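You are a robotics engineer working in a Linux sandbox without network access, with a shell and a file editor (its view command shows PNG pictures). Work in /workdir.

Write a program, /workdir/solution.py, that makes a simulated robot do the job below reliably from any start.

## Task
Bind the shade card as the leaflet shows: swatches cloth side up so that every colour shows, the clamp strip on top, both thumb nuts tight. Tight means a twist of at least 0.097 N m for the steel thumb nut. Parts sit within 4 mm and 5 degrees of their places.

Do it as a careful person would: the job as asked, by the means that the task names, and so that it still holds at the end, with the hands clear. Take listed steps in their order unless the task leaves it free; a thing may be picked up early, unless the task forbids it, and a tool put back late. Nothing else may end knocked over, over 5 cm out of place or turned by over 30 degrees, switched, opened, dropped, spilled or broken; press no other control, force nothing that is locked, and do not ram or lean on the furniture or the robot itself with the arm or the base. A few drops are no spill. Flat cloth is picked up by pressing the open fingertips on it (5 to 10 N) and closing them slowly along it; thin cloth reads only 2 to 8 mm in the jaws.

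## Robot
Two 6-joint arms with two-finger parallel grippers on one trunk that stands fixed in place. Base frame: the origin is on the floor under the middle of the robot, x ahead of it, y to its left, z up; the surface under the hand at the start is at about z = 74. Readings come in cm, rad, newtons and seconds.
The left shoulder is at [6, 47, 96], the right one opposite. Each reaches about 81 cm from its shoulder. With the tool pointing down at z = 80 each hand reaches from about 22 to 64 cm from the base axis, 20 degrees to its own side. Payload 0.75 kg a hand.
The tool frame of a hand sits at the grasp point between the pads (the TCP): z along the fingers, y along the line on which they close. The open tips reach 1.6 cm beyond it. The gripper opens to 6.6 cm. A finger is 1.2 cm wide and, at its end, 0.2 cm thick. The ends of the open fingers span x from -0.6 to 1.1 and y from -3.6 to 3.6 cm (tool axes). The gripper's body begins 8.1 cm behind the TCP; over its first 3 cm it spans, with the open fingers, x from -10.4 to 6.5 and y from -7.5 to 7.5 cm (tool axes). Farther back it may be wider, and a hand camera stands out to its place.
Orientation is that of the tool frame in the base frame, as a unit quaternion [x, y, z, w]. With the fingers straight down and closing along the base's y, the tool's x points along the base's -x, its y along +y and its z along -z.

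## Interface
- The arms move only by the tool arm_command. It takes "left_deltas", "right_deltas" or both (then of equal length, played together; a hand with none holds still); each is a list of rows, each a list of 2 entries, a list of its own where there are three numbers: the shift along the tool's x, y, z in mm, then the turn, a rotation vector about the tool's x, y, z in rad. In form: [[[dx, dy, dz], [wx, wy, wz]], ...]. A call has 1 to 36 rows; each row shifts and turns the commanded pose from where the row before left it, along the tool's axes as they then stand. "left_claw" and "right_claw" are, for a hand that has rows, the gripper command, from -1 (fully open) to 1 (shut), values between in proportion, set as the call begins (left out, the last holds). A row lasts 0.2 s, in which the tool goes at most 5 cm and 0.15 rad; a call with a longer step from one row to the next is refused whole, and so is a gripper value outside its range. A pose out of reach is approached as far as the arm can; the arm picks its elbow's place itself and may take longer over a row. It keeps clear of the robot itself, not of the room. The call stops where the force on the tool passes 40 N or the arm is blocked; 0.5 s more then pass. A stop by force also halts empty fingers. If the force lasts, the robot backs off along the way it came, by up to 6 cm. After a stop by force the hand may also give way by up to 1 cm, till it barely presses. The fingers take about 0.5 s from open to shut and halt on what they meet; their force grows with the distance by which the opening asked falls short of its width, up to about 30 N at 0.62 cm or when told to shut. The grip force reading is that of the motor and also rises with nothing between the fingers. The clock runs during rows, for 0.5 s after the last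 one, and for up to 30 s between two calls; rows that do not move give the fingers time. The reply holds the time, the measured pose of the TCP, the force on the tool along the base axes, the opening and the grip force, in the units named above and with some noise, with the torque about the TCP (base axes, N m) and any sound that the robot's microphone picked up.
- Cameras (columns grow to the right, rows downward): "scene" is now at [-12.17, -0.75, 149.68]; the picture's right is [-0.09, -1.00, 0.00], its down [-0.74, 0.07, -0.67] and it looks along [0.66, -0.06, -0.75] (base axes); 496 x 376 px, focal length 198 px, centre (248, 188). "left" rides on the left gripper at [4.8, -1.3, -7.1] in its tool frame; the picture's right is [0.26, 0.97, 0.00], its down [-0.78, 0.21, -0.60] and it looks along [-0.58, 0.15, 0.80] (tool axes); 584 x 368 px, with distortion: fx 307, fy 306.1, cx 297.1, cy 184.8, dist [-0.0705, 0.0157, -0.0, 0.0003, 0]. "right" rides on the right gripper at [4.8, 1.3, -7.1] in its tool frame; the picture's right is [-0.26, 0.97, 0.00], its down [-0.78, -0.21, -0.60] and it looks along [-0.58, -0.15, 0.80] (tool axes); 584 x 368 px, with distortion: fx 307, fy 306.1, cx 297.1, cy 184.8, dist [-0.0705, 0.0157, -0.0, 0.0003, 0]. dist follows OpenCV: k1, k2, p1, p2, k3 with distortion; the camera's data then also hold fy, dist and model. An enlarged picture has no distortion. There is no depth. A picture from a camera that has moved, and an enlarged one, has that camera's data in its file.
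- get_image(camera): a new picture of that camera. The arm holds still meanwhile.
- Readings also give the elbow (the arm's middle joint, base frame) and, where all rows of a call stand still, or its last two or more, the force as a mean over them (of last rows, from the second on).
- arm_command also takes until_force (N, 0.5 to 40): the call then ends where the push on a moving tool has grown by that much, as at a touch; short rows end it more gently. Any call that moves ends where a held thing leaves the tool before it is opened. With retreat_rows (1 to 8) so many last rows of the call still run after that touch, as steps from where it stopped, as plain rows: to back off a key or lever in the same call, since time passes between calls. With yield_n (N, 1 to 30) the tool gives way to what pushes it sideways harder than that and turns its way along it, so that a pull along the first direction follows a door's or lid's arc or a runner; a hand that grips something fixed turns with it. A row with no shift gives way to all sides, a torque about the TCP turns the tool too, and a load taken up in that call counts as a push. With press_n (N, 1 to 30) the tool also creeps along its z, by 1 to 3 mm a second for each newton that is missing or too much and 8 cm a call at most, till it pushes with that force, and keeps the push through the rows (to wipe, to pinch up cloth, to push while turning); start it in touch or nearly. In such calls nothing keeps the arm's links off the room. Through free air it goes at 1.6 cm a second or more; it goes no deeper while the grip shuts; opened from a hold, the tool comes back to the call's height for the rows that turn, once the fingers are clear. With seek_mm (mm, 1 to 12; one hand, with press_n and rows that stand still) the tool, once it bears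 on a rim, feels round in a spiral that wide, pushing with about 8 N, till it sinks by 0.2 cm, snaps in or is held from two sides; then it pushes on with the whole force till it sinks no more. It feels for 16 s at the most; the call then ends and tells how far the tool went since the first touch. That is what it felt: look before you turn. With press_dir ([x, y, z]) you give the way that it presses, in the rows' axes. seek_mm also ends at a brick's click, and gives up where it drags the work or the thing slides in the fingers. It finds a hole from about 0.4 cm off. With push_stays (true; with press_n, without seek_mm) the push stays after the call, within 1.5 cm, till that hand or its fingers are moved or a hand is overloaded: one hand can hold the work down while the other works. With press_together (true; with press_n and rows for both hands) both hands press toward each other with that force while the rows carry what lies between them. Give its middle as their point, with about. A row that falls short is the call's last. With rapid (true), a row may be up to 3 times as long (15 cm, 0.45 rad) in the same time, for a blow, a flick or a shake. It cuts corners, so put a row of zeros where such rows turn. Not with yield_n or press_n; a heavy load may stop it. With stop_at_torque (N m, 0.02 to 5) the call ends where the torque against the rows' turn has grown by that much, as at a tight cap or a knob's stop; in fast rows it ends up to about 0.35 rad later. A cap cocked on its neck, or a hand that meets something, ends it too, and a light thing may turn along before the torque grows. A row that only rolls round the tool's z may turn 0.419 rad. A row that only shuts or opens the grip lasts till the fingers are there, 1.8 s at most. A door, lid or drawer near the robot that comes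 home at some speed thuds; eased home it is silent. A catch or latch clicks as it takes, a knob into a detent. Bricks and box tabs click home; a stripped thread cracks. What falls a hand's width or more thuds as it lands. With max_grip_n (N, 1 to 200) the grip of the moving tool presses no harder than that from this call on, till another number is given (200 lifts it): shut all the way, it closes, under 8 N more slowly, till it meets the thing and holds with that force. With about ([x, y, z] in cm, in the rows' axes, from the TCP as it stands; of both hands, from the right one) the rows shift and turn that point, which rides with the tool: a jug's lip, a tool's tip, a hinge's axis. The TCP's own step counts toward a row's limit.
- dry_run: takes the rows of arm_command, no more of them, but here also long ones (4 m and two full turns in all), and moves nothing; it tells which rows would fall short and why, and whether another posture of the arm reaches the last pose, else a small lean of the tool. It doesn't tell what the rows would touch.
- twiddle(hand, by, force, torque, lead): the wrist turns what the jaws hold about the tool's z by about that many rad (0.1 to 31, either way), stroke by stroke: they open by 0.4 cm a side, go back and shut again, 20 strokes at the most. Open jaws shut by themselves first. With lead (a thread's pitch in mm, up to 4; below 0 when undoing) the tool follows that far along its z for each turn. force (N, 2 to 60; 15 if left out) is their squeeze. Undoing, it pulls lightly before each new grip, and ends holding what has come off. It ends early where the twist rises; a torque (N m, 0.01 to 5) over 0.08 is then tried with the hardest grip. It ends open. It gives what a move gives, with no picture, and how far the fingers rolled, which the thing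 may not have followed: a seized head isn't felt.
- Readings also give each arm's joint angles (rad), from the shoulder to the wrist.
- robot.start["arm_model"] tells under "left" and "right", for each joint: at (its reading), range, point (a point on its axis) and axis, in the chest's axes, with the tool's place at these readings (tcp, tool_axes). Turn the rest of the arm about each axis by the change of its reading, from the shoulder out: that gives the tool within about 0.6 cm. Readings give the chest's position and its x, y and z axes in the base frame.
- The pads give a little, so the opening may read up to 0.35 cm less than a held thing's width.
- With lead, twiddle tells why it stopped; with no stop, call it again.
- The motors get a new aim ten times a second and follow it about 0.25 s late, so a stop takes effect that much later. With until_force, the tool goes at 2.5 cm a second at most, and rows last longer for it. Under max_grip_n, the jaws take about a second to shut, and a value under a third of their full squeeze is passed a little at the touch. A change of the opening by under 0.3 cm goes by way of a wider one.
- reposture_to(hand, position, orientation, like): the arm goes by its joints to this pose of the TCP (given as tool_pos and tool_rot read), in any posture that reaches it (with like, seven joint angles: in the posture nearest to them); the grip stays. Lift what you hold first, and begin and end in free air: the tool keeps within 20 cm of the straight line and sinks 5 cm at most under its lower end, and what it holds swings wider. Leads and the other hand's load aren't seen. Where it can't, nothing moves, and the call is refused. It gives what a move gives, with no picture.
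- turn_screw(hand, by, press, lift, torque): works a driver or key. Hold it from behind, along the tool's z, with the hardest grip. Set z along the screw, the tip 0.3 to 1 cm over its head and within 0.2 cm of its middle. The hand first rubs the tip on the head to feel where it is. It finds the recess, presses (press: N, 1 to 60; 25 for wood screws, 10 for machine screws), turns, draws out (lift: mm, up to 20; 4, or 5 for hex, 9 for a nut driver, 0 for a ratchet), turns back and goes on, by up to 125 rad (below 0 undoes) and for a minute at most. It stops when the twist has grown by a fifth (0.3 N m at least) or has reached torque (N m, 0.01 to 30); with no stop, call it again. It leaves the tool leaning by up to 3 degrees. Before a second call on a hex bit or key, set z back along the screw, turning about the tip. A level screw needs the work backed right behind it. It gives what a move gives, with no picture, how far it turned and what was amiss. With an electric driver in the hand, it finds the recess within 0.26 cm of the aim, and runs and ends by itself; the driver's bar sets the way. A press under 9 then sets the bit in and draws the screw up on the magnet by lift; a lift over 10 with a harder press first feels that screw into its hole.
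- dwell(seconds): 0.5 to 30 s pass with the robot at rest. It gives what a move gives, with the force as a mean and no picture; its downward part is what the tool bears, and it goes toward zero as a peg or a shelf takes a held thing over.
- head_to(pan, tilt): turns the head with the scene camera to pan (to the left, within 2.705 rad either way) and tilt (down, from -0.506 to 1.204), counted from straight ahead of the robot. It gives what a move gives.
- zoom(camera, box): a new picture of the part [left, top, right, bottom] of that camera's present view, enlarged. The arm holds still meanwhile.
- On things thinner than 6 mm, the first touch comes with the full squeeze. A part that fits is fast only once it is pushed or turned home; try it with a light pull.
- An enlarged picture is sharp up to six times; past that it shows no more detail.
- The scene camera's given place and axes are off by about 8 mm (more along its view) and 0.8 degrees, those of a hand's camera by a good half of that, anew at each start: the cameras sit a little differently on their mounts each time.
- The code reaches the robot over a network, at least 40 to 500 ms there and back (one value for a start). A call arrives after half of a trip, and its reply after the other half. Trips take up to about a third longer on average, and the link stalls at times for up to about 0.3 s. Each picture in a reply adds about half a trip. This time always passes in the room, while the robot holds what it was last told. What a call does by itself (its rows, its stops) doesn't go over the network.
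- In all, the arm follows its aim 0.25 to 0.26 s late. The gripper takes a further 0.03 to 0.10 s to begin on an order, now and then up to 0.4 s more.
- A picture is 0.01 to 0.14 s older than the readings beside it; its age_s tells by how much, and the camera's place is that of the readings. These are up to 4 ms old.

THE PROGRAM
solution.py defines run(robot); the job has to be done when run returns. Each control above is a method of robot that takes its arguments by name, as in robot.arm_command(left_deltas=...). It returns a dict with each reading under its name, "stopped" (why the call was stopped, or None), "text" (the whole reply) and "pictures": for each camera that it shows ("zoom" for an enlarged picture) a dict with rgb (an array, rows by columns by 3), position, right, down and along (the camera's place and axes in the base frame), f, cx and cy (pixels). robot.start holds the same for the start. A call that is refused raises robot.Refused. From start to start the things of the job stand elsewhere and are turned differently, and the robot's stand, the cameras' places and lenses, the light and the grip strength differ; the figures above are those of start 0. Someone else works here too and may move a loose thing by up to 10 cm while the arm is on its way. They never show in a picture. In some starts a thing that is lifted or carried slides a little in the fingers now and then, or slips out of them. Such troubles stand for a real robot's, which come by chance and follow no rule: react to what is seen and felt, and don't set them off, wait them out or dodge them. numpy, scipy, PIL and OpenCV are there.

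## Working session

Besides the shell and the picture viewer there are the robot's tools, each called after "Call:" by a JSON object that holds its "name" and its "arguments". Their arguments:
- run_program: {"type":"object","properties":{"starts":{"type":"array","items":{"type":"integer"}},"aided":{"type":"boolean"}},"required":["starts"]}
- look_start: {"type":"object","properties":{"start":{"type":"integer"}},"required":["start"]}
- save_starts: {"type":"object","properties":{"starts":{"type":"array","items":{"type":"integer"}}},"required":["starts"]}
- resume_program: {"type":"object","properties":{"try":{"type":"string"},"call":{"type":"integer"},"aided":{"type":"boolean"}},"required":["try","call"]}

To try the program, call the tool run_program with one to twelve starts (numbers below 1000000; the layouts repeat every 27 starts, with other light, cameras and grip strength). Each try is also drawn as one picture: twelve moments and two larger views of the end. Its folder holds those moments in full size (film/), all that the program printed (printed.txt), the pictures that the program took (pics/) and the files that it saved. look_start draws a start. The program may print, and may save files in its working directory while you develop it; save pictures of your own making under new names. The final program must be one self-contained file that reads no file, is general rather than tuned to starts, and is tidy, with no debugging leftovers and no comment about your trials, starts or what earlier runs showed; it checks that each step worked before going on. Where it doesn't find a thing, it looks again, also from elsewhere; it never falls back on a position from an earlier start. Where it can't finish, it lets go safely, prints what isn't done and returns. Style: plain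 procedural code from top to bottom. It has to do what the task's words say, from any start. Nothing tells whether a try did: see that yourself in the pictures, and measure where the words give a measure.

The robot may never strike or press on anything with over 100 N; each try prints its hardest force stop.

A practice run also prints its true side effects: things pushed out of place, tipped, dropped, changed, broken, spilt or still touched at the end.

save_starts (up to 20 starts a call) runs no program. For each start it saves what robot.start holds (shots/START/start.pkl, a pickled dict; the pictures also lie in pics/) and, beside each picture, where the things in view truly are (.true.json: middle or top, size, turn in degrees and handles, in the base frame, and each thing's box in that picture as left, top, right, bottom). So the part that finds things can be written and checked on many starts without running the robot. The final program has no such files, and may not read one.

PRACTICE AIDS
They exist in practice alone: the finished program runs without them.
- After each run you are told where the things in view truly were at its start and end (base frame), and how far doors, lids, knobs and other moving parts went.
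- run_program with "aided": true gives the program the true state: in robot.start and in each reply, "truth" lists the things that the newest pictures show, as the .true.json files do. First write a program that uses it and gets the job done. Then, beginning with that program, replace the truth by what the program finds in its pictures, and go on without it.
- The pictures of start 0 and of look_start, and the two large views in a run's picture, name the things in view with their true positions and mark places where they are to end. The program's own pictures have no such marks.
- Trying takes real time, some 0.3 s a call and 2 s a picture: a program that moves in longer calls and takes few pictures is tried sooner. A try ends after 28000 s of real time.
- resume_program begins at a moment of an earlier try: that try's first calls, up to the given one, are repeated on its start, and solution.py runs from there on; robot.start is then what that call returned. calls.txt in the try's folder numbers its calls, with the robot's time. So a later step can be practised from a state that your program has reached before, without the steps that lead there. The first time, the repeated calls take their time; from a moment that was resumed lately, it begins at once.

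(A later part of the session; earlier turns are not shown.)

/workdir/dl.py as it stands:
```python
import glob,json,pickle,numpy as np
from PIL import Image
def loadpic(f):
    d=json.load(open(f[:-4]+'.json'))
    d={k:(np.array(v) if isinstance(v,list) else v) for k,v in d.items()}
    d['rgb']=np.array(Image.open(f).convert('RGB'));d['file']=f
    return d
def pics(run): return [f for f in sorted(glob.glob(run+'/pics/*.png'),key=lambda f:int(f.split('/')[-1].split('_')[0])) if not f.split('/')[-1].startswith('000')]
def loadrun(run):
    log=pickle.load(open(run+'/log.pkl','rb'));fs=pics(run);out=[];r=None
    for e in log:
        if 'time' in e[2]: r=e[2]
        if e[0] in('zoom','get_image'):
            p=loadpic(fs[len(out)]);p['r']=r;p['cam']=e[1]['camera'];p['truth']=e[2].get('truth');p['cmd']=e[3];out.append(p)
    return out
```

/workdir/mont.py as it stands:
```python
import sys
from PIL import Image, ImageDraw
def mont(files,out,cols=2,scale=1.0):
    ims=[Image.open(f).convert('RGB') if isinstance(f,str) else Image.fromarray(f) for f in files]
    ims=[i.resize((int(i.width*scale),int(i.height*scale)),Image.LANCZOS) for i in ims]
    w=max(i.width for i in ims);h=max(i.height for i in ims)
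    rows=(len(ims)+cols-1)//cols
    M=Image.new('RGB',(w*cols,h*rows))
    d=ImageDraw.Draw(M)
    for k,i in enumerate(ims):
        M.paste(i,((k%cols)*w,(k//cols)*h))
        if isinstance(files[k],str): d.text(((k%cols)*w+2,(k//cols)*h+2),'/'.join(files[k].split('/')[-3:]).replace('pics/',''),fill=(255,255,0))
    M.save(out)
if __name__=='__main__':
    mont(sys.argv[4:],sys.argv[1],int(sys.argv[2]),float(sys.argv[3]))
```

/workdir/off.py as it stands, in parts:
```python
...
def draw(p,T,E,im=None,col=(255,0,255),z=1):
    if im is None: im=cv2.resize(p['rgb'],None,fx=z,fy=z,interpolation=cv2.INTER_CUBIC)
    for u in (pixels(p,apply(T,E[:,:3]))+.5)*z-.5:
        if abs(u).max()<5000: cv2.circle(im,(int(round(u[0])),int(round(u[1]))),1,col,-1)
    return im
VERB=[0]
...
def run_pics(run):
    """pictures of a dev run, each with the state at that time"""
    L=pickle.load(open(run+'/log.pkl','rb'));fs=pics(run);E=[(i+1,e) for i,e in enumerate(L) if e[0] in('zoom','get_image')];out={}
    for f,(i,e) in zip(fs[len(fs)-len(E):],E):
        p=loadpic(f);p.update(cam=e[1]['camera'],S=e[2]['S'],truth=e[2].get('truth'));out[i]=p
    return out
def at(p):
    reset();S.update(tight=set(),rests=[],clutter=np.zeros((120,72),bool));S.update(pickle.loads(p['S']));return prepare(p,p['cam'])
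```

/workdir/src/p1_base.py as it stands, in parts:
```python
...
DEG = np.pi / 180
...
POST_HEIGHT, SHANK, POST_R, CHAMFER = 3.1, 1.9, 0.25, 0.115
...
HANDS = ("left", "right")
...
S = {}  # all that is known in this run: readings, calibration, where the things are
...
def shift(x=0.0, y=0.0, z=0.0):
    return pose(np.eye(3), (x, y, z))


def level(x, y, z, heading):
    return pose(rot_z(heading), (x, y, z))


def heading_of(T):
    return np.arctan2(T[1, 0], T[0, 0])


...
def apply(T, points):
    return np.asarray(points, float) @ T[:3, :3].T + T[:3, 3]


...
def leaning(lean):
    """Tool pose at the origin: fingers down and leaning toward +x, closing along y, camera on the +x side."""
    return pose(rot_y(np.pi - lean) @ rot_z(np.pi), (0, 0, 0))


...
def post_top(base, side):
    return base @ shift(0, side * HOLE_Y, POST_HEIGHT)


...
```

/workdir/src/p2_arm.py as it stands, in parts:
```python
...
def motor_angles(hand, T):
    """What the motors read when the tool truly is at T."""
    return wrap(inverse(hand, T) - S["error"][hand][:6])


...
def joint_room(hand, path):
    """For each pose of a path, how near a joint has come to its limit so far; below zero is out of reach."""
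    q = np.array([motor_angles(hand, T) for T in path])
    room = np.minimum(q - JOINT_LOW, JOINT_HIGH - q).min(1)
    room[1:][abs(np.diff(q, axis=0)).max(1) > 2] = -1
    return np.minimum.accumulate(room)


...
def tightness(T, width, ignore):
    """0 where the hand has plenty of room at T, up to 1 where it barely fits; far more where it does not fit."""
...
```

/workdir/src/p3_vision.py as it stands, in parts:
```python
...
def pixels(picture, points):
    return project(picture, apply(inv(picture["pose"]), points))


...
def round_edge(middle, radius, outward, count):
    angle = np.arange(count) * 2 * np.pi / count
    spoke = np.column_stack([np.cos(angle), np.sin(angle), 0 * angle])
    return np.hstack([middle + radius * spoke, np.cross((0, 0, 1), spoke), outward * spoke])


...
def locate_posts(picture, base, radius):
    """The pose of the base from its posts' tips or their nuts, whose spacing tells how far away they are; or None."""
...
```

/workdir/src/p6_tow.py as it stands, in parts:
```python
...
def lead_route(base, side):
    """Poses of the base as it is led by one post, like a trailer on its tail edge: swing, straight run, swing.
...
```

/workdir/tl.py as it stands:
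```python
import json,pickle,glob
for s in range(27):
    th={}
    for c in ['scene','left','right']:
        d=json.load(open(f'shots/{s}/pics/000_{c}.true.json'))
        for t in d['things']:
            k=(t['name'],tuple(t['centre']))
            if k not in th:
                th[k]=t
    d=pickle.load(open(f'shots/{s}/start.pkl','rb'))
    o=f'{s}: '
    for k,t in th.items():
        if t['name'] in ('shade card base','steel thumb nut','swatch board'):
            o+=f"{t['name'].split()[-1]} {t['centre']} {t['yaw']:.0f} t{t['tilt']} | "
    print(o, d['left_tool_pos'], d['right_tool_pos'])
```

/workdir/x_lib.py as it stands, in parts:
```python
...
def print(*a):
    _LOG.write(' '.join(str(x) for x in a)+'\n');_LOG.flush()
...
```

```bash
cd /workdir; sed -n '1,/def locate_tip/p' src/p3_vision.py; cat t8.py
```

```text
# ---------------------------------------------------------------- cameras

def stated_mount(hand):
    s = SIDE[hand]
    axes = [[-s * 0.2563, -0.7756, -0.5768], [0.9666, -s * 0.2056, -s * 0.153], [0, -0.5967, 0.8025]]
    return pose(Rotation.from_matrix(axes).as_matrix(), (4.8, s * 1.277, -7.14))


def camera_pose(camera, stated, error):
    """True pose of a camera, from its stated pose (scene) or its arm's motor angles (hands)."""
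    if camera == "scene":
        return stated @ from_vector(error[:6])
    skew = shift(z=TIP) @ from_vector([0, 0, 0, *error[6:]]) @ shift(z=-TIP)
    return forward(camera, stated + error[:6]) @ skew @ S["mount"][camera]


def prepare(picture, camera):
    picture = dict(picture, camera=camera)
    axes = np.array([picture["right"], picture["down"], picture["along"]]).T
    picture["stated"] = pose(Rotation.from_matrix(axes).as_matrix(), picture["position"])
    picture["soft"] = cv2.GaussianBlur(picture["rgb"].astype(np.float32), (0, 0), 0.8)
    if camera != "scene":
        picture["stated"] = inverse(camera, picture["stated"] @ inv(stated_mount(camera)))
        picture["opening"] = opening(camera)
    return place_camera(picture)


def place_camera(picture):
    """Give a picture its true camera pose, and mark what the fingers hide in it."""
    camera = picture["camera"]
    picture["pose"] = camera_pose(camera, picture["stated"], S["error"][camera])
    picture["free"] = np.ones(picture["rgb"].shape[:2], np.float32)
    if camera != "scene":
        picture["tool"] = true_pose(camera, picture["stated"])
        for side in (-1, 1):
            finger = np.array([(0.81, 0, TIP), (0.81, 0.2, TIP), (-0.18, 0, TIP), (-3.7, 1, -8), (-3.7, 6, -8),
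                               (1.95, 2.7, -4), (1.95, 0.5, -4)])
            hide(picture, apply(picture["tool"], (finger + (0, picture["opening"] / 2, 0)) * (1, side, 1)))
    picture["free"][:3] = picture["free"][-3:] = picture["free"][:, :3] = picture["free"][:, -3:] = 0
    return picture


def hide(picture, points):
    outline = cv2.convexHull(np.clip(pixels(picture, points), -5000, 5000).round().astype(np.int32))
    cv2.fillConvexPoly(picture["free"], outline, 0)
    cv2.polylines(picture["free"], [outline], True, 0, 7)


def project(picture, points):
    """Pixels of points that are given in the camera's frame."""
    ray = points[..., :2] / np.maximum(points[..., 2:], 0.5)
    if picture.get("dist") is not None:
        r2 = np.minimum((ray ** 2).sum(-1, keepdims=True), 2)
        ray = ray * (1 + picture["dist"][0] * r2 + picture["dist"][1] * r2 ** 2)
    return ray * (picture["f"], picture.get("fy", picture["f"])) + (picture["cx"] - 0.5, picture["cy"] - 0.5)


def pixels(picture, points):
    return project(picture, apply(inv(picture["pose"]), points))


def sample(image, at):
    at = np.asarray(at, np.float32)
    if at.ndim == 2:
        return sample(image, at[None])[0]
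    return cv2.remap(image, at[..., 0], at[..., 1], cv2.INTER_LINEAR)


def photo(camera, points=None):
    """A new picture; with points, one enlarged so far that it just shows them."""
    if points is None:
        return prepare(call("get_image", camera=camera)["pictures"][camera], camera)
    whole = S["whole"][camera]
    if camera != "scene":
        whole["stated"] = read_angles(camera)
    whole["pose"] = camera_pose(camera, whole["stated"], S["error"][camera])
    at, size = pixels(whole, points), np.array(whole["rgb"].shape[1::-1])
    span = size * np.clip((np.ptp(at, axis=0) / size).max(), 1 / 6, 1)
    first = np.clip((at.min(0) + at.max(0) - span) / 2, 0, size - span)
    box = [int(round(v)) for v in (*first, *(first + span))]
    return prepare(call("zoom", camera=camera, box=box)["pictures"]["zoom"], camera)


# ---------------------------------------------------------------- finding things roughly, by colour

def top_view(pictures, frame, box, scale):
    """The pictures laid onto the plane z = 0 of a frame: columns run along its x, rows along its y."""
    x, y = np.meshgrid(np.arange(box[0], box[1], 1 / scale), np.arange(box[2], box[3], 1 / scale))
    points = apply(frame, np.dstack([x, y, 0 * x]))
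    rgb, seen = np.zeros(x.shape + (3,), np.float32), np.zeros(x.shape, bool)
    for picture in pictures:
        at = pixels(picture, points)
        new = (sample(picture["free"], at) > 0.99) & ~seen
        rgb[new] = (sample(picture["soft"], at)[new] + 8) * S["balance"][picture["camera"]]
        seen |= new
    log = np.log(np.maximum(rgb, 8))
    return {"frame": frame, "x": x, "y": y, "scale": scale, "rgb": rgb, "seen": seen,
            "hue": log[..., ::2] - log[..., 1:2]}


def likeness(view, name):
    middle, spread = HUE[name]
    distance = (((view["hue"] - middle) / spread) ** 2).sum(-1)
    return (view["seen"] / (1 + distance ** 2)).astype(np.float32)


def whiteness(view):
    pale = view["rgb"].min(-1) * (abs(view["hue"]).max(-1) < 0.2)
    white = max(np.percentile(pale, 99.3), 140)
    return np.clip((pale / white - 0.7) / 0.15, 0, 1).astype(np.float32)


def best_match(view, layers, headings):
    """Best place for a pattern. A layer is a map with its boxes (box, weight); later boxes cover earlier ones."""
    outline = np.vstack([corners(box) for _, boxes in layers for box, _ in boxes])
    middle = (outline.min(0) + outline.max(0)) / 2
    size = int(norm(outline - middle, axis=1).max() * view["scale"]) + 1
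    v, u = np.mgrid[-size:size + 1, -size:size + 1] / view["scale"]
    best = (-np.inf, None)
    for heading in headings:
        c, s = np.cos(heading), np.sin(heading)
        x, y, score = c * u + s * v + middle[0], c * v - s * u + middle[1], 0
        for image, boxes in layers:
            kernel, taken = np.zeros(u.shape, np.float32), np.zeros(u.shape, bool)
            for (x0, x1, y0, y1), weight in boxes[::-1]:
                inside = (x >= x0) & (x < x1) & (y >= y0) & (y < y1) & ~taken
                kernel[inside] = weight / max(inside.sum(), 1)
                taken |= inside
            score = score + cv2.filter2D(image, -1, kernel, borderType=cv2.BORDER_CONSTANT)
        at = np.unravel_index(score.argmax(), score.shape)
        if score[at] > best[0]:
            best = (score[at], view["frame"] @ level(view["x"][at], view["y"][at], 0, heading) @ shift(*-middle))
    return best


def pattern(view, name):
    """Layers that score about 1 on the named thing."""
    box = box_of(name)
    if name == "strip":
        return [(likeness(view, name), [(grown(box, 0.8), -0.7), (box, 1.0)])]
    if name == "base":
        ground = np.maximum.reduce([likeness(view, kind) for kind in ("board", "mat", "wood")])
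        return [(likeness(view, name), [(box, 0.6), (grown(box_of("blue"), 0.3), 0.0 if S["stack"] else 0.2)]),
                (ground, [(grown(box, 1.2), 0.4), (box, -0.4)])]
    white = whiteness(view)
    header, cloth = box_of("strip"), (box[0], -CARD_HEAD, box[2], box[3])
    return [(white, [(grown(header, 0.8), -0.3), (header, 0.5)]),
            (likeness(view, name) * (1 - white), [(grown(cloth, 0.8), -0.3), (cloth, 0.5)])]


# ---------------------------------------------------------------- finding things exactly, by their edges

def line_edge(a, b, outward, count, trim=0.08):
    """Rows of point, direction along the edge and direction out of the surface."""
    a, b = np.array(a, float), np.array(b, float)
    points = a + np.linspace(trim, 1 - trim, count)[:, None] * (b - a)
    return np.hstack([points, np.tile([*(b - a) / norm(b - a), *outward], (count, 1))])


def round_edge(middle, radius, outward, count):
    angle = np.arange(count) * 2 * np.pi / count
    spoke = np.column_stack([np.cos(angle), np.sin(angle), 0 * angle])
    return np.hstack([middle + radius * spoke, np.cross((0, 0, 1), spoke), outward * spoke])


def edges_of(name):
    if name == "board":
        a, b, c, d = corners(BOARD_BOX)
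        return np.vstack([line_edge(p, q, p + q, 30) for p, q in ((a, b), (b, c), (c, d), (d, a))])
    tail, head, _, half = box_of(name)
    edges = [line_edge((head, -half, 0), (head, half, 0), (1, 0, 0), 20)]
    if name == "base":
        edges.append(line_edge((tail, -half, 0), (tail, half, 0), (-1, 0, 0), 12))
    else:
        edges.append(line_edge((-head, -half, 0), (-head, half, 0), (-1, 0, 0), 14))
    for side in (-1, 1):
        edges.append(line_edge((head, side * half, 0), (-head, side * half, 0), (0, side, 0), int(5 * head)))
        if name != "strip":
            edges.append(line_edge((-head, side * half, 0), (tail + 1.5, side * half, 0), (0, side, 0),
                                   int(1.5 * LENGTH[name]), 0.03))
    if name not in ("base", "strip"):
        edges.append(line_edge((tail, -0.5, 0), (tail, half, 0), (-1, 0, 0), 8))
    return np.vstack(edges)


def finger_edges(width):
    edges = []
    for s in (-1, 1):
        y = width / 2
        edges += [line_edge((0.808, s * y, TIP), (-0.179, s * y, TIP), (0, 0, 1), 12, 0.2),
                  line_edge((-0.179, s * y, TIP), (-2.191, s * (y + 0.555), -4), (-1, 0, 0), 25, 0.04),
                  line_edge((0.808, s * (y + 0.2), TIP), (1.526, s * (y + 1.795), -2), (1, s, 0), 25, 0.06)]
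    return np.vstack(edges)


def edge_pixels(picture, T, edges):
    """Where edges show, with T their pose in the camera's frame, and their outward normals in the picture."""
    at = project(picture, apply(T, edges[:, :3]))
    along = project(picture, apply(T, edges[:, :3] + 0.01 * edges[:, 3:6])) - at
    out = project(picture, apply(T, edges[:, :3] + 0.01 * edges[:, 6:])) - at
    normal = along[:, ::-1] * (-1, 1) / (norm(along, axis=1, keepdims=True) + 1e-12)
    return at, normal * np.sign((normal * out).sum(1, keepdims=True))


def find_steps(picture, at, normal, reach):
    """Along each normal, the offset in pixels of the first step in colour from the inside, and whether there is one."""
    offsets = np.arange(-reach - 1.5, reach + 1.51, 0.5)
    grid = at[:, None] + offsets[None, :, None] * normal[:, None]
    colour = sum(sample(picture["soft"], grid + k * (normal[:, ::-1] * (-1, 1))[:, None]) for k in (-1, 0, 1)) / 3
    change = np.tanh(norm(colour - colour[:, :3].mean(1, keepdims=True), axis=2) / 50)
    first = (change[:, 2:] - change[:, :-2]).argmax(1)[:, None]
    slope = norm(colour[:, 2:] - colour[:, :-2], axis=2)
    index = np.arange(slope.shape[1])
    peak = (slope * ((index >= first - 1) & (index <= first + 4))).argmax(1).clip(1, len(index) - 2)
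    before, top, after = (slope[np.arange(len(at)), peak + k] for k in (-1, 0, 1))
    offset = offsets[peak + 1] + 0.25 * np.clip((after - before) / np.maximum(2 * top - before - after, 1e-6), -2, 2)
    return offset, (top > 3) & (sample(picture["free"], at + offset[:, None] * normal) > 0.99)


def fit_edges(picture, edges, T, spread, reaches, expected=None):
    """Refine a pose T in the camera's frame; spread tells how far it may lie from the expected one.

    Returns the pose, the share of the visible edge points that agree with it, and its information matrix.
    """
    expected = T if expected is None else expected
    prior = np.diag(1 / np.square(spread))
    nudges = [from_vector(v) for v in 1e-4 * np.eye(6)]
    for reach in reaches:
        at, normal = edge_pixels(picture, T, edges)
        offset, found = find_steps(picture, at, normal, reach)
        target, visible = at + offset[:, None] * normal, sample(picture["free"], at) > 0.99
        for i in range(5):
            at = project(picture, apply(T, edges[:, :3]))
            miss = ((target - at) * normal).sum(1)
            J = np.column_stack([((project(picture, apply(T @ nudge, edges[:, :3])) - at) * normal).sum(1) / 1e-4
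                                 for nudge in nudges])
            weight = found * visible / (1 + (miss / max(0.4, 0.6 * reach / (1 + i))) ** 2)
            information = J.T @ (weight[:, None] * J)
            pull = J.T @ (weight * miss) - prior @ to_vector(inv(expected) @ T)
            T = T @ from_vector(np.linalg.solve(information + prior, pull))
    return T, (found & visible & (abs(miss) < 1)).sum() / max(visible.sum(), 20), information


def refine(picture, edges, T, spread, slack):
    """The pose of a thing whose edges lie within about slack cm of where T puts them."""
    seen = inv(picture["pose"]) @ T
    reach = max(3, int(slack * picture["f"] / norm(seen[:3, 3])))
    reaches = [reach] + [r for r in (16, 10, 6, 4, 3, 2) if r <= reach]
    seen, agreement, information = fit_edges(picture, edges, seen, spread, reaches)
    return picture["pose"] @ seen, agreement, information


def match_near(picture, name, near, radius, turn):
    scale = 4 if picture["camera"] == "scene" else 6
    view = top_view([picture], near, grown(box_of(name), radius + 1), scale)
    steps = int(turn / (3 * DEG))
    return best_match(view, pattern(view, name), np.arange(-steps, steps + 1) * 3 * DEG)


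def locate(picture, name, near, radius, turn, spread):
    """Find a card within radius and turn of a pose. Returns as refine does."""
    score, T = match_near(picture, name, near, radius, turn)
    T, agreement, information = refine(picture, edges_of(name), T, spread, 0.5)
    return T, agreement * (score > 0.2), information


def outline_match(picture, T, groups, radius, scale):
    """Slide a steel shape level, to where the picture's edges run along all groups of its own. Returns score and pose."""
    frame, eye = shift(*apply(T, groups[0][:, :3]).mean(0)), picture["pose"][:3, 3]
    view = top_view([picture], frame, square(radius + 1), scale)
    soft = cv2.GaussianBlur(np.log(view["rgb"] + 12), (0, 0), 0.8)
    slope = cv2.Sobel(soft, -1, 1, 0, scale=1 / 8) + 1j * cv2.Sobel(soft, -1, 0, 1, scale=1 / 8)
    field = (slope ** 2).sum(2) / ((abs(slope) ** 2).sum(2) + 0.04 ** 2)
    field *= cv2.erode(view["seen"].astype(np.uint8), np.ones((9, 9)))
    scores, size = [], int(1.5 * scale)
    for edges in groups:
        rays = [apply(T, edges[:, :3] + k * edges[:, 3:6]) - eye for k in (0, 0.01)]
        at, on = ((eye + ray * (frame[2, 3] - eye[2]) / ray[:, 2:] - frame[:3, 3]) @ (1, 1j, 0) * scale for ray in rays)
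        kernel = np.zeros((2 * size + 1, 2 * size + 1), complex)
        np.add.at(kernel, tuple((part + size + 0.5).astype(int).clip(0, 2 * size) for part in (at.imag, at.real)),
                  -np.exp(2j * np.angle(on - at)) / len(at))
        scores.append(sum(cv2.filter2D(part(field).astype(np.float32), -1, part(kernel).astype(np.float32),
                                       borderType=cv2.BORDER_CONSTANT) for part in (np.real, np.imag)))
    score = (np.min(scores, axis=0) + np.mean(scores, axis=0)) / 2
    score *= (cv2.blur(likeness(view, "steel"), (24, 24)) / 0.3).clip(0.3, 1)
    score *= np.maximum(abs(view["x"]), abs(view["y"])) <= radius
    at = np.unravel_index(score.argmax(), score.shape)
    return score[at], shift(view["x"][at], view["y"][at]) @ T


# ---------------------------------------------------------------- finding the base

def overhang(poses):
    """For each pose of the base, how far each corner (tail, head, head, tail) lies past the board's front edge."""
    local = inv(S["things"]["board"]) @ np.array(poses)
    return local[:, 0, :3] @ corners(box_of("base")).T + local[:, 0, 3:] - BOARD_BOX[0]


def resting_poses(T):
    """How the base can rest about where T is: on the board, on the table, or tipped over the board's front edge."""
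    flat = level(*T[:2, 3], BOARD_Z + THICK["base"], heading_of(T))
    over, edge = overhang([flat])[0], S["things"]["board"] @ shift(BOARD_BOX[0])
    tip = pose(rot_y(np.arcsin((BOARD_Z - TABLE_Z) / min(over.min(), -BASE_HALF))), (0, 0, 0))
    return ([flat] * int(over.mean() > -1.5) + [shift(z=TABLE_Z - BOARD_Z) @ flat] * int(over.max() < 1.5)
            + [edge @ tip @ inv(edge) @ flat] * int(over.mean() < 1.5 and over.max() > -1))


def chroma(picture):
    """The picture without its brightness: the grey base stands out in it, but its lettering and its shadow do not."""
    log = np.log(picture["soft"] * S["balance"][picture["camera"]] + 25)
    return dict(picture, soft=(200 * (log - log.mean(2, keepdims=True))).astype(np.float32))


def base_outline(picture, T):
    """The edges of the base against the ground: the lower ones on those sides whose wall shows."""
    edges = edges_of("base")
    eye = apply(inv(T), picture["pose"][:3, 3])
    edges[:, 2] = np.where(((eye - edges[:, :3]) * edges[:, 6:]).sum(1) > 0, 0.1 - THICK["base"], -0.1)
    return edges


def match_threads(picture, T, radius):
    """Shift the bare base to where its two bright threads show. Returns their contrast and the pose."""
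    view = top_view([picture], T @ shift(z=POST_HEIGHT - 0.5), grown((0, 0, -HOLE_Y, HOLE_Y), radius + 0.5), 12)
    pale = (0.9 * view["rgb"].min(-1)).clip(0, 255).astype(np.uint8)
    bright = cv2.GaussianBlur(np.log((pale + 10.0) / (cv2.medianBlur(pale, 19) + 10.0)).clip(0, 0.7), (0, 0), 2)
    bright *= cv2.erode(view["seen"].astype(np.uint8), np.ones((5, 5)))
    apart = int(24 * HOLE_Y)
    both = np.sqrt(bright[apart:] * bright[:-apart])
    at = np.unravel_index(both.argmax(), both.shape)
    return both[at], T @ shift(view["x"][at], view["y"][at] + HOLE_Y)


def fit_outline(picture, T, slack):
    return refine(chroma(picture), base_outline(picture, T), T, [1, 1, 0.02, 0.001, 0.001, 0.2], slack)[:2]


def locate_base(picture, near, radius, turn):
    """The pose of the base, within radius and turn of a pose, and the share of its outline that agrees."""
    found, top = [], shift(z=stack_height())
    for T in resting_poses(match_near(picture, "base", near @ shift(z=-0.4), radius, turn)[1]):
        T = match_near(picture, "base", T, 1.5, 4 * DEG)[1]
        if S["stack"]:
            T = fit_outline(picture, T, 1)[0]
            card, share, _ = refine(picture, edges_of(S["stack"][-1]), T @ top, [1, 1, 0.1, 0.005, 0.005, 0.2], 0.5)
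            plain, T = share > 0.5, pose(T[:3, :3], (card @ inv(top))[:3, 3])
        else:
            contrast, T = match_threads(picture, T, 2)
            plain = contrast > 0.12
        outline, agreement = fit_outline(picture, T, 0.7)
        log("base candidate", T, plain, agreement, to_vector(inv(T) @ outline))  #D
        found.append((pose(outline[:3, :3], T[:3, 3]), plain * agreement - 0.3 * norm((outline - T)[:2, 3])))
    return max(found, key=lambda fit: fit[1])


def locate_tip(picture, top, radius):
from off import *
VERB[0]=1
ims=[]
for run,ns in (('025_start20',(409,429,466,575,595,646,692)),('025_start12',(224,295)),('025_start2',(257,)),('025_start20',(446,621))):
    P=run_pics('runs/'+run)
    for n in ns:
        c=at(P[n])
        S['tight']=set() if n in (409,429,446,466,224,257) else {1}
        T=locate_posts(c,S['things']['base'],1.3)
        log(run,n,T)
        if T is None: T=S['things']['base']
        im=cv2.resize(c['rgb'],None,fx=2,fy=2,interpolation=cv2.INTER_CUBIC)
        for s in (-1,1): draw(c,post_top(T,s),round_edge((0,0,0),POST_R-CHAMFER,1,12),im,(0,255,0),2)
        m=(pixels(c,apply(T,(0,0,3))[None])[0]*2).astype(int); x=int(np.clip(m[0]-320,0,im.shape[1]-640)); y=int(np.clip(m[1]-160,0,im.shape[0]-320))
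        ims.append(im[y:y+320,x:x+640])
mont(ims,'m.png',3,1)
```

```bash
cd /workdir; cat > t10.py <<'E'
from off import *
VERB[0]=1
ims=[]
for run,ns in (('026_start9',(71,87,109)),('026_start20',(98,131,192,264,279,391))):
    P=run_pics('runs/'+run)
    for n in ns:
        c=at(P[n])
        S['tight']=set() if n<350 else {1}
        T=locate_posts(c,S['things']['base'],1.3)
        if T is None: T=S['things']['base']
        im=cv2.resize(c['rgb'],None,fx=2,fy=2,interpolation=cv2.INTER_CUBIC)
        for s in (-1,1): draw(c,post_top(T,s),round_edge((0,0,0),POST_R-CHAMFER,1,12),im,(0,255,0),2)
        m=(pixels(c,apply(T,(0,0,3))[None])[0]*2).astype(int); x=int(np.clip(m[0]-320,0,im.shape[1]-640)); y=int(np.clip(m[1]-160,0,im.shape[0]-320))
        ims.append(im[y:y+320,x:x+640])
mont(ims,'m.png',3,1)
E
python t10.py
```

```text
tips [0.39 0.66] [-0.01  0.06 -0.09  0.   -0.02 -5.14]
tips [0.3  0.72] [-0.1   0.04 -0.13  0.    0.   -6.52]
tips [0.58 0.7 ] [-0.03  0.18  0.1  -0.    0.    0.63]
tips [0.66 0.8 ] [ 0.11  0.04 -0.14  0.    0.    0.42]
tips [0.67 0.8 ] [-0.02 -0.02  0.03  0.    0.    0.73]
tips [0.79 0.73] [ 0.1  -0.03 -0.14  0.    0.   -0.05]
tips [0.69 0.36] [ 0.07  0.01 -0.3   0.    0.   -0.13]
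tips [0.67 0.43] [-0.02  0.    0.08  0.    0.    0.51]
tips [0.36 0.67] [ 0.03 -0.24  0.11  0.    0.   -1.62]
```

View /workdir/m.png

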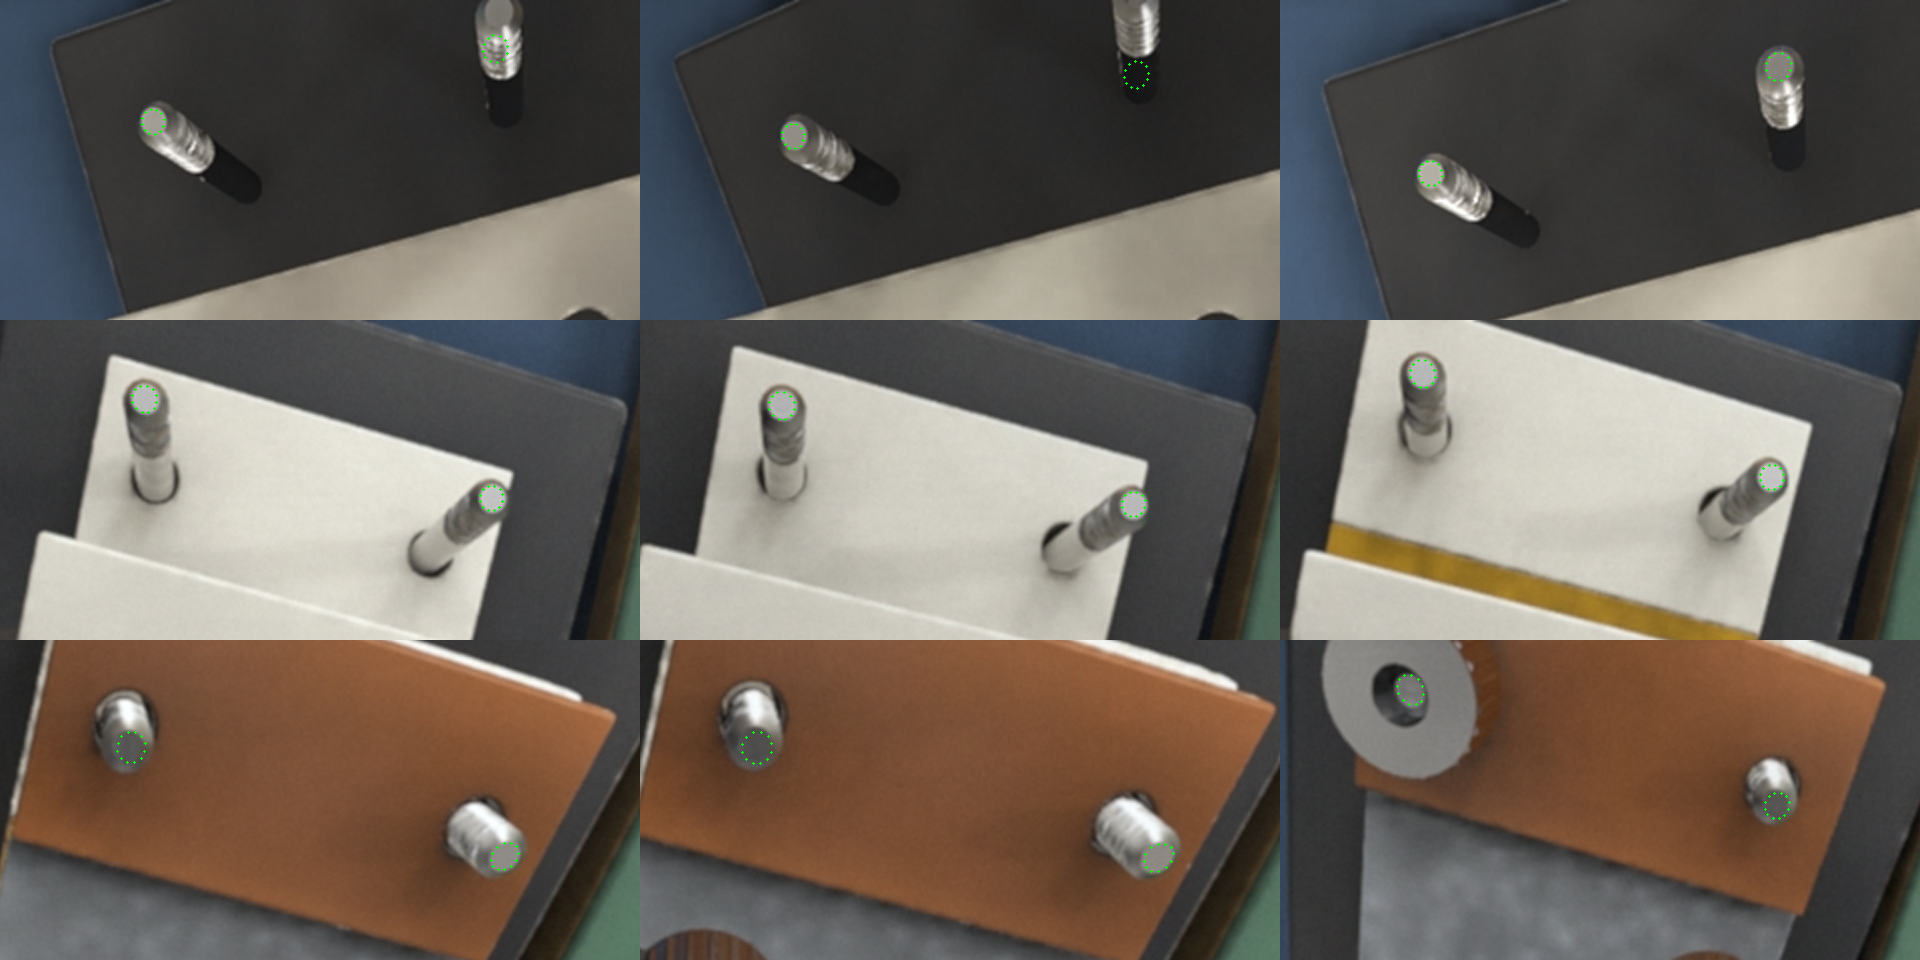

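```bash
cd /workdir
cat > t11.py <<'E'
from off import *
st=pickle.load(open('runs/026_start21/state_cal.pkl','rb'))[0]
P=run_pics('runs/026_start21')
S.update(st)
S['base seen by']='left'
for B in (level(63.55,2.88,76.4,0.3*DEG),level(63.83,1.38,76.4,-3.5*DEG)):
    S['things']['base']=B
    for side in (-1,1):
        c,r=lead_route(B,side);print(side,c,len(r),[ (T[:2,3].round(1).tolist(),round(heading_of(T)/DEG)) for T in r[::3]])
        for hand in HANDS:
            best=[]
            for lean in (-65,-59,-53,-47,-41,-32):
                o=[(joint_room(hand,[B@shift(0,side*2,1.8)@level(0,0,0,h*DEG)@leaning(lean*DEG)@shift(-.2,0,-.5)])[0],h) for h in range(0,360,10)]
                r_,h=max(o);T=B@shift(0,side*2,1.8)@level(0,0,0,h*DEG)@leaning(lean*DEG)@shift(-.2,0,-.5)
                print('   ',hand,lean,h,round(r_,3),joint_room(hand, [shift(z=5) @ T, T @ shift(z=-3.5), T]),motor_angles(hand,T),tightness(T,3,['base']))
E
python t11.py
```

```text
-1 51.89182862254274 49 [([63.6, 2.9], 0), ([63.4, 0.1], -8), ([62.8, -2.6], -16), ([60.2, -1.5], -16), ([57.5, -0.5], -16), ([54.9, 0.5], -16), ([52.2, 1.6], -16), ([49.6, 2.6], -16), ([46.9, 3.7], -16), ([45.4, 2.1], -21), ([44.1, -0.5], -30), ([42.5, -3.0], -39), ([40.5, -5.1], -47), ([38.2, -7.0], -56), ([35.6, -8.4], -64), ([32.9, -9.5], -73), ([30.0, -10.2], -81)]
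    left -65 130 0.031 [ 0.04 -0.03 -0.03] [ 0.61  1.17  0.93  1.92  0.27 -2.05] 100
    left -59 130 0.033 [0.07 0.03 0.03] [ 0.61  1.17  0.87  1.18  0.26 -1.31] 100
    left -53 140 0.034 [ 0.12 -0.05 -0.05] [ 0.67  1.17  0.8   0.07  0.27 -0.09] 0.0
    left -47 140 -0.015 [ 0.08  0.08 -0.01] [ 0.67  1.21  0.65  0.03  0.48 -0.05] 0.0
    left -41 140 -0.164 [-0.12 -0.12 -0.16] [ 0.67  1.36  0.29  0.02  0.79 -0.03] 0.0
    left -32 350 -0.209 [-0.21 -0.21 -0.21] [ 0.61  1.38  0.19  0.26  2.09 -2.64] 100
    right -65 210 -0.008 [-0.01 -0.01 -0.01] [ 0.73  1.21  0.85 -1.71  0.21  1.89] 100
    right -59 210 -0.013 [ 0.07 -0.01 -0.01] [ 0.73  1.21  0.77 -0.87  0.25  1.05] 100
    right -53 220 -0.026 [ 0.07 -0.02 -0.03] [ 0.68  1.23  0.68  0.08  0.33 -0.01] 0.0
    right -47 220 -0.114 [-0.02 -0.02 -0.11] [0.68 1.31 0.44 0.07 0.58 0.01] 0.0
    right -41 350 -0.2 [-0.2 -0.2 -0.2] [ 0.56  1.4   0.2   0.57  2.06 -2.24] 100
    right -32 350 -0.2 [-0.2 -0.2 -0.2] [ 0.58  1.38  0.2   0.46  1.97 -2.27] 100
1 78.48507264669304 47 [([63.6, 2.9], 0), ([63.3, -0.1], -8), ([62.7, -3.0], -17), ([60.5, -3.4], -20), ([57.6, -2.7], -20), ([54.7, -2.0], -20), ([51.8, -1.3], -20), ([48.9, -0.5], -20), ([46.0, 0.2], -20), ([44.8, -2.5], -28), ([43.2, -5.0], -37), ([41.3, -7.2], -45), ([39.0, -9.1], -54), ([36.5, -10.7], -62), ([33.8, -11.9], -71), ([31.0, -12.6], -79)]
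    left -65 160 0.102 [0.16 0.08 0.08] [ 0.73  1.1   1.09 -1.97  0.4   2.16] 100
    left -59 160 0.113 [0.14 0.14 0.11] [ 0.72  1.09  1.04 -1.52  0.35  1.71] 100
    left -53 160 0.108 [0.21 0.14 0.11] [ 0.71  1.09  0.96 -1.    0.38  1.19] 0.0
    left -47 140 0.118 [0.21 0.06 0.06] [ 0.61  1.08  0.92  0.18  0.35 -0.23] 0.0
    left -41 140 0.07 [0.15 0.15 0.07] [ 0.62  1.13  0.77  0.09  0.56 -0.15] 0.0
    left -32 350 -0.209 [-0.21 -0.21 -0.21] [ 0.57  1.38  0.19  0.24  2.1  -2.68] 100
    right -65 220 -0.152 [-0.05 -1.   -1.  ] [ 0.73  1.35  0.54 -0.26  0.13  0.36] 100
    right -59 220 -0.225 [-0.08 -0.09 -0.22] [ 0.73  1.42  0.33 -0.05  0.37  0.14] 0.0
    right -53 70 -0.229 [-0.25 -0.25 -0.25] [ 0.8   1.43  0.2  -0.41  2.35  2.58] 100
    right -47 50 -0.211 [-0.26 -0.26 -0.26] [ 0.74  1.41  0.2  -0.07  2.36  3.  ] 100
    right -41 350 -0.2 [-0.2 -0.2 -0.2] [ 0.6   1.4   0.2   0.59  2.05 -2.21] 100
    right -32 350 -0.2 [-0.2 -0.2 -0.2] [ 0.62  1.37  0.2   0.47  1.96 -2.23] 100
-1 48.867036081440546 48 [([63.8, 1.4], -4), ([63.5, -1.1], -11), ([62.2, -2.3], -16), ([59.5, -1.3], -16), ([56.7, -0.2], -16), ([54.0, 0.9], -16), ([51.2, 1.9], -16), ([48.5, 3.0], -16), ([45.8, 4.1], -16), ([44.8, 1.3], -24), ([43.4, -1.3], -32), ([41.6, -3.6], -41), ([39.6, -5.7], -49), ([37.2, -7.4], -58), ([34.6, -8.8], -66), ([31.9, -9.7], -75)]
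    left -65 130 -0.03 [ 0.09  0.09 -0.03] [ 0.61  1.23  0.8   1.6   0.32 -1.75] 100
    left -59 150 -0.025 [ 0.03 -0.07 -0.07] [ 0.72  1.21  0.79 -0.77  0.2   0.83] 0.0
    left -53 140 -0.031 [ 0.07  0.01 -0.03] [ 0.67  1.23  0.67  0.22  0.35 -0.27] 0.0
    left -47 140 -0.117 [-0.02 -0.02 -0.12] [ 0.67  1.32  0.44  0.11  0.6  -0.16] 0.0
    left -41 350 -0.209 [-0.21 -0.21 -0.21] [ 0.62  1.4   0.19  0.31  2.23 -2.66] 100
    left -32 350 -0.209 [-0.21 -0.21 -0.21] [ 0.63  1.38  0.19  0.23  2.1  -2.69] 100
    right -65 210 0.02 [0.05 0.05 0.02] [ 0.73  1.18  0.91 -1.76  0.28  1.97] 100
    right -59 210 0.02 [0.09 0.04 0.02] [ 0.73  1.18  0.84 -1.08  0.28  1.3 ] 100
    right -53 220 0.023 [ 0.12 -0.05 -0.05] [ 0.67  1.18  0.78 -0.11  0.28  0.21] 0.0
    right -47 220 -0.032 [ 0.06  0.06 -0.03] [ 0.67  1.23  0.61 -0.03  0.5   0.13] 0.0
    right -41 350 -0.2 [-0.2 -0.2 -0.2] [ 0.54  1.4   0.2   0.59  2.04 -2.2 ] 100
    right -32 350 -0.2 [-0.2 -0.2 -0.2] [ 0.56  1.38  0.2   0.47  1.95 -2.22] 100
1 80.15857337269303 47 [([63.8, 1.4], -4), ([63.5, -1.4], -12), ([62.7, -4.0], -20), ([59.9, -3.3], -20), ([57.0, -2.6], -20), ([54.2, -1.9], -20), ([51.3, -1.2], -20), ([48.5, -0.5], -20), ([45.7, 0.2], -20), ([44.5, -2.5], -28), ([42.9, -5.0], -36), ([41.1, -7.2], -45), ([38.9, -9.1], -53), ([36.4, -10.7], -62), ([33.8, -11.8], -70), ([31.0, -12.6], -78)]
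    left -65 160 0.07 [0.1  0.01 0.01] [ 0.72  1.13  1.02 -1.98  0.34  2.13] 100
    left -59 160 0.073 [0.09 0.09 0.07] [ 0.72  1.12  0.96 -1.4   0.29  1.55] 100
    left -53 160 0.066 [0.17 0.1  0.07] [ 0.71  1.13  0.87 -0.82  0.36  0.97] 0.0
    left -47 150 0.058 [0.15 0.11 0.06] [ 0.66  1.14  0.8  -0.15  0.41  0.18] 0.0
    left -41 150 -0.012 [ 0.07  0.07 -0.01] [ 0.66  1.21  0.6  -0.09  0.64  0.12] 0.0
    left -32 350 -0.209 [-0.21 -0.21 -0.21] [ 0.59  1.38  0.19  0.21  2.11 -2.73] 100
    right -65 220 -0.102 [-0.07 -0.12 -0.12] [ 0.73  1.3   0.65 -0.95  0.12  1.07] 100
    right -59 220 -0.134 [-0.01 -0.08 -0.13] [ 0.72  1.33  0.52 -0.27  0.29  0.39] 0.0
    right -53 20 -0.229 [-0.28 -0.28 -0.28] [ 0.63  1.43  0.2   0.46  2.38 -2.59] 100
    right -47 40 -0.211 [-0.27 -0.27 -0.27] [ 0.69  1.41  0.2   0.12  2.36 -3.02] 100
    right -41 350 -0.2 [-0.2 -0.2 -0.2] [ 0.57  1.4   0.2   0.61  2.02 -2.17] 100
    right -32 350 -0.2 [-0.2 -0.2 -0.2] [ 0.6   1.38  0.2   0.49  1.94 -2.19] 100
```

```bash
cd /workdir; python tl.py | cut -c1-200; python - <<'E'
import pickle
s=pickle.load(open('/workdir/shots/0/start.pkl','rb'));print(s['arm_model']['left']['range'])
E
```

```text
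0: base [55.0, 3.0, 77.3] -90 t0 | nut [66.1, -35.1, 75.9] 132 t0 | nut [42.5, -21.1, 75.9] -129 t0 | board [55.0, 3.0, 75.2] -90 t0 |  [28.18, 6.95, 104.63] [38.73, -25.11, 102.11]
1: base [55.0, 3.0, 77.3] -90 t0 | nut [52.2, -5.9, 75.9] 19 t0 | nut [47.2, -38.3, 75.9] 151 t0 | board [55.0, 3.0, 75.2] -90 t0 |  [28.69, 4.32, 105.84] [43.74, -27.65, 98.84]
2: base [57.4, 0.8, 77.3] -83 t0 | nut [37.5, -35.7, 74.7] 88 t90 | nut [67.8, -17.4, 75.9] -56 t0 | board [55.0, 3.0, 75.2] -90 t0 |  [33.0, 12.91, 104.28] [34.55, -23.54, 108.36]
3: base [57.4, 2.5, 77.3] -56 t0 | nut [52.1, -37.4, 75.9] -144 t0 | board [54.7, 2.5, 75.2] -90 t0 |  [34.97, 5.41, 98.7] [42.52, -32.8, 103.76]
4: base [40.6, 3.5, 77.3] 78 t0 | nut [57.5, -1.2, 75.9] -85 t0 | board [51.6, 5.7, 75.2] -91 t0 |  [34.14, 9.29, 102.77] [32.2, -14.7, 104.79]
5: base [50.5, 0.8, 77.3] -106 t0 | nut [42.0, -10.6, 75.9] -108 t0 | nut [65.5, -10.9, 75.9] -96 t0 | board [53.5, 2.6, 75.2] -90 t0 |  [34.7, 7.31, 102.67] [31.69, -15.82, 102.92]
6: base [32.4, 12.5, 77.0] 10 t9 | nut [59.1, -37.2, 74.7] 6 t90 | nut [65.6, -13.5, 75.9] 125 t0 | board [50.9, 7.4, 75.2] -87 t0 |  [27.46, 9.32, 107.37] [33.02, -12.65, 100.12]
7: base [43.8, 2.2, 77.3] 73 t0 | nut [54.6, -27.5, 75.9] 19 t0 | board [52.5, 3.3, 75.2] -88 t0 |  [34.65, 6.97, 96.34] [37.01, -27.2, 99.52]
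8: base [57.2, 3.8, 77.3] 87 t0 | nut [38.6, -6.5, 75.9] 116 t0 | nut [59.7, -30.6, 75.9] 74 t0 | board [51.9, 2.4, 75.2] -94 t0 |  [33.97, 10.05, 103.4] [40.67, -24.42, 101.45]
9: base [38.2, -2.2, 77.3] -103 t5 | nut [39.4, -13.8, 75.9] 180 t0 | nut [43.3, -31.2, 75.9] -117 t0 | board [54.6, -0.2, 75.2] -89 t0 |  [28.76, 3.34, 105.52] [38.47, -27.93, 108.06]
10: base [37.4, 1.0, 77.2] 96 t5 | nut [61.4, -40.4, 75.9] -163 t0 | nut [37.2, -31.3, 74.7] -89 t90 | board [55.0, 3.0, 75.2] -90 t0 |  [34.78, 6.74, 101.33] [36.43, -20.48, 100.13]
11: base [46.4, 3.1, 77.3] -91 t0 | nut [55.2, -26.2, 75.9] 170 t0 | nut [67.6, -31.7, 75.9] 57 t0 | board [54.1, 3.8, 75.2] -90 t0 |  [27.71, 8.59, 108.27] [35.71, -21.8, 105.45]
12: base [41.6, 7.5, 77.3] 110 t0 | nut [42.2, -5.0, 75.9] 27 t0 | nut [38.1, -11.7, 75.9] 71 t0 | board [53.9, 6.3, 75.2] -90 t0 |  [33.56, 11.35, 105.29] [37.29, -18.98, 102.21]
13: base [33.6, -4.4, 76.9] 12 t6 | nut [59.0, -10.7, 75.9] -96 t0 | nut [61.1, -36.8, 75.9] 48 t0 | board [53.8, 5.9, 75.2] -91 t0 |  [35.26, 3.24, 99.69] [43.51, -37.25, 103.27]
14: base [46.2, 2.7, 77.3] -92 t0 | nut [59.5, -28.0, 75.9] -99 t0 | nut [58.2, -5.1, 75.9] -4 t0 | board [55.0, 3.0, 75.2] -90 t0 |  [34.35, 8.72, 102.33] [31.65, -15.89, 107.65]
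15: base [55.0, 3.0, 77.3] -90 t0 | nut [41.1, -26.0, 75.9] -168 t0 | nut [58.6, -5.2, 75.9] 131 t0 | board [55.0, 3.0, 75.2] -90 t0 |  [33.27, 11.99, 99.65] [30.69, -17.74, 109.12]
16: base [51.6, 8.1, 77.3] -93 t0 | nut [42.1, -38.3, 75.9] -127 t0 | board [53.5, 5.1, 75.2] -89 t0 |  [33.19, 12.28, 103.25] [34.68, -23.34, 99.64]
17: base [44.7, 2.5, 77.3] 96 t0 | nut [49.1, -38.1, 75.9] -29 t0 | nut [57.8, -10.1, 75.9] 20 t0 | board [51.9, 3.8, 75.2] -91 t0 |  [27.74, 8.67, 106.77] [38.88, -23.12, 100.55]
18: base [57.1, -3.0, 77.3] 100 t0 | nut [64.8, -39.8, 75.9] 65 t0 | nut [38.5, -20.3, 75.9] -153 t0 | board [53.8, -1.8, 75.2] -90 t0 |  [28.48, 5.57, 104.65] [40.57, -34.24, 103.38]
19: base [37.2, 13.3, 77.1] 170 t9 | nut [65.7, -35.9, 75.9] -178 t0 | nut [47.0, -26.2, 75.9] 178 t0 | board [54.3, 5.7, 75.2] -90 t0 |  [26.3, 12.29, 106.98] [32.66, -13.6, 102.44]
20: base [45.2, -3.4, 77.3] -90 t0 | nut [60.9, -35.8, 75.9] -76 t0 | nut [60.6, -17.9, 75.9] -115 t0 | board [51.6, 1.0, 75.2] -92 t0 |  [34.58, 7.34, 98.95] [38.48, -24.06, 103.32]
21: base [55.0, 3.0, 77.3] -90 t0 | nut [50.2, -34.0, 75.9] -101 t0 | nut [36.7, -32.1, 74.7] -66 t0 | board [55.0, 3.0, 75.2] -90 t0 |  [33.39, 11.71, 100.67] [35.18, -22.63, 104.82]
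22: base [55.0, 3.0, 77.3] -90 t0 | nut [53.4, -29.2, 75.9] -175 t0 | nut [40.4, -36.6, 75.9] 146 t0 | board [55.0, 3.0, 75.2] -90 t0 |  [34.48, 8.19, 102.03] [37.77, -24.36, 98.78]
23: base [36.9, -1.6, 77.1] 19 t7 | nut [37.4, -34.4, 74.7] 167 t0 | nut [51.2, -29.3, 75.9] 91 t0 | board [55.0, 3.0, 75.2] -90 t0 |  [34.69, 7.0, 100.48] [33.31, -25.34, 105.09]
24: base [55.8, 5.8, 77.3] 77 t0 | nut [40.8, 0.5, 75.9] -46 t0 | nut [41.4, -13.3, 75.9] 98 t0 | board [51.3, 5.7, 75.2] -87 t0 |  [32.38, 14.4, 103.0] [32.41, -14.31, 103.61]
25: base [50.0, 4.3, 77.3] -105 t0 | nut [59.2, -25.4, 75.9] 168 t0 | nut [53.2, -32.8, 75.9] -180 t0 | board [54.5, 5.3, 75.2] -90 t0 |  [34.43, 8.33, 103.27] [35.02, -22.87, 108.5]
26: base [46.1, 4.2, 77.3] -93 t0 | nut [49.3, -31.1, 75.9] 126 t0 | nut [45.7, -37.1, 75.9] -144 t0 | board [53.1, 6.3, 75.2] -92 t0 |  [27.56, 9.04, 106.38] [35.69, -21.75, 104.2]
[[-3.05433, 3.05433], [-1.81514, 1.22173], [0.0, 0.0], [0.03491, 3.10669], [-3.05433, 3.05433], [-1.8326, 2.19911], [-3.05433, 3.05433]]
```

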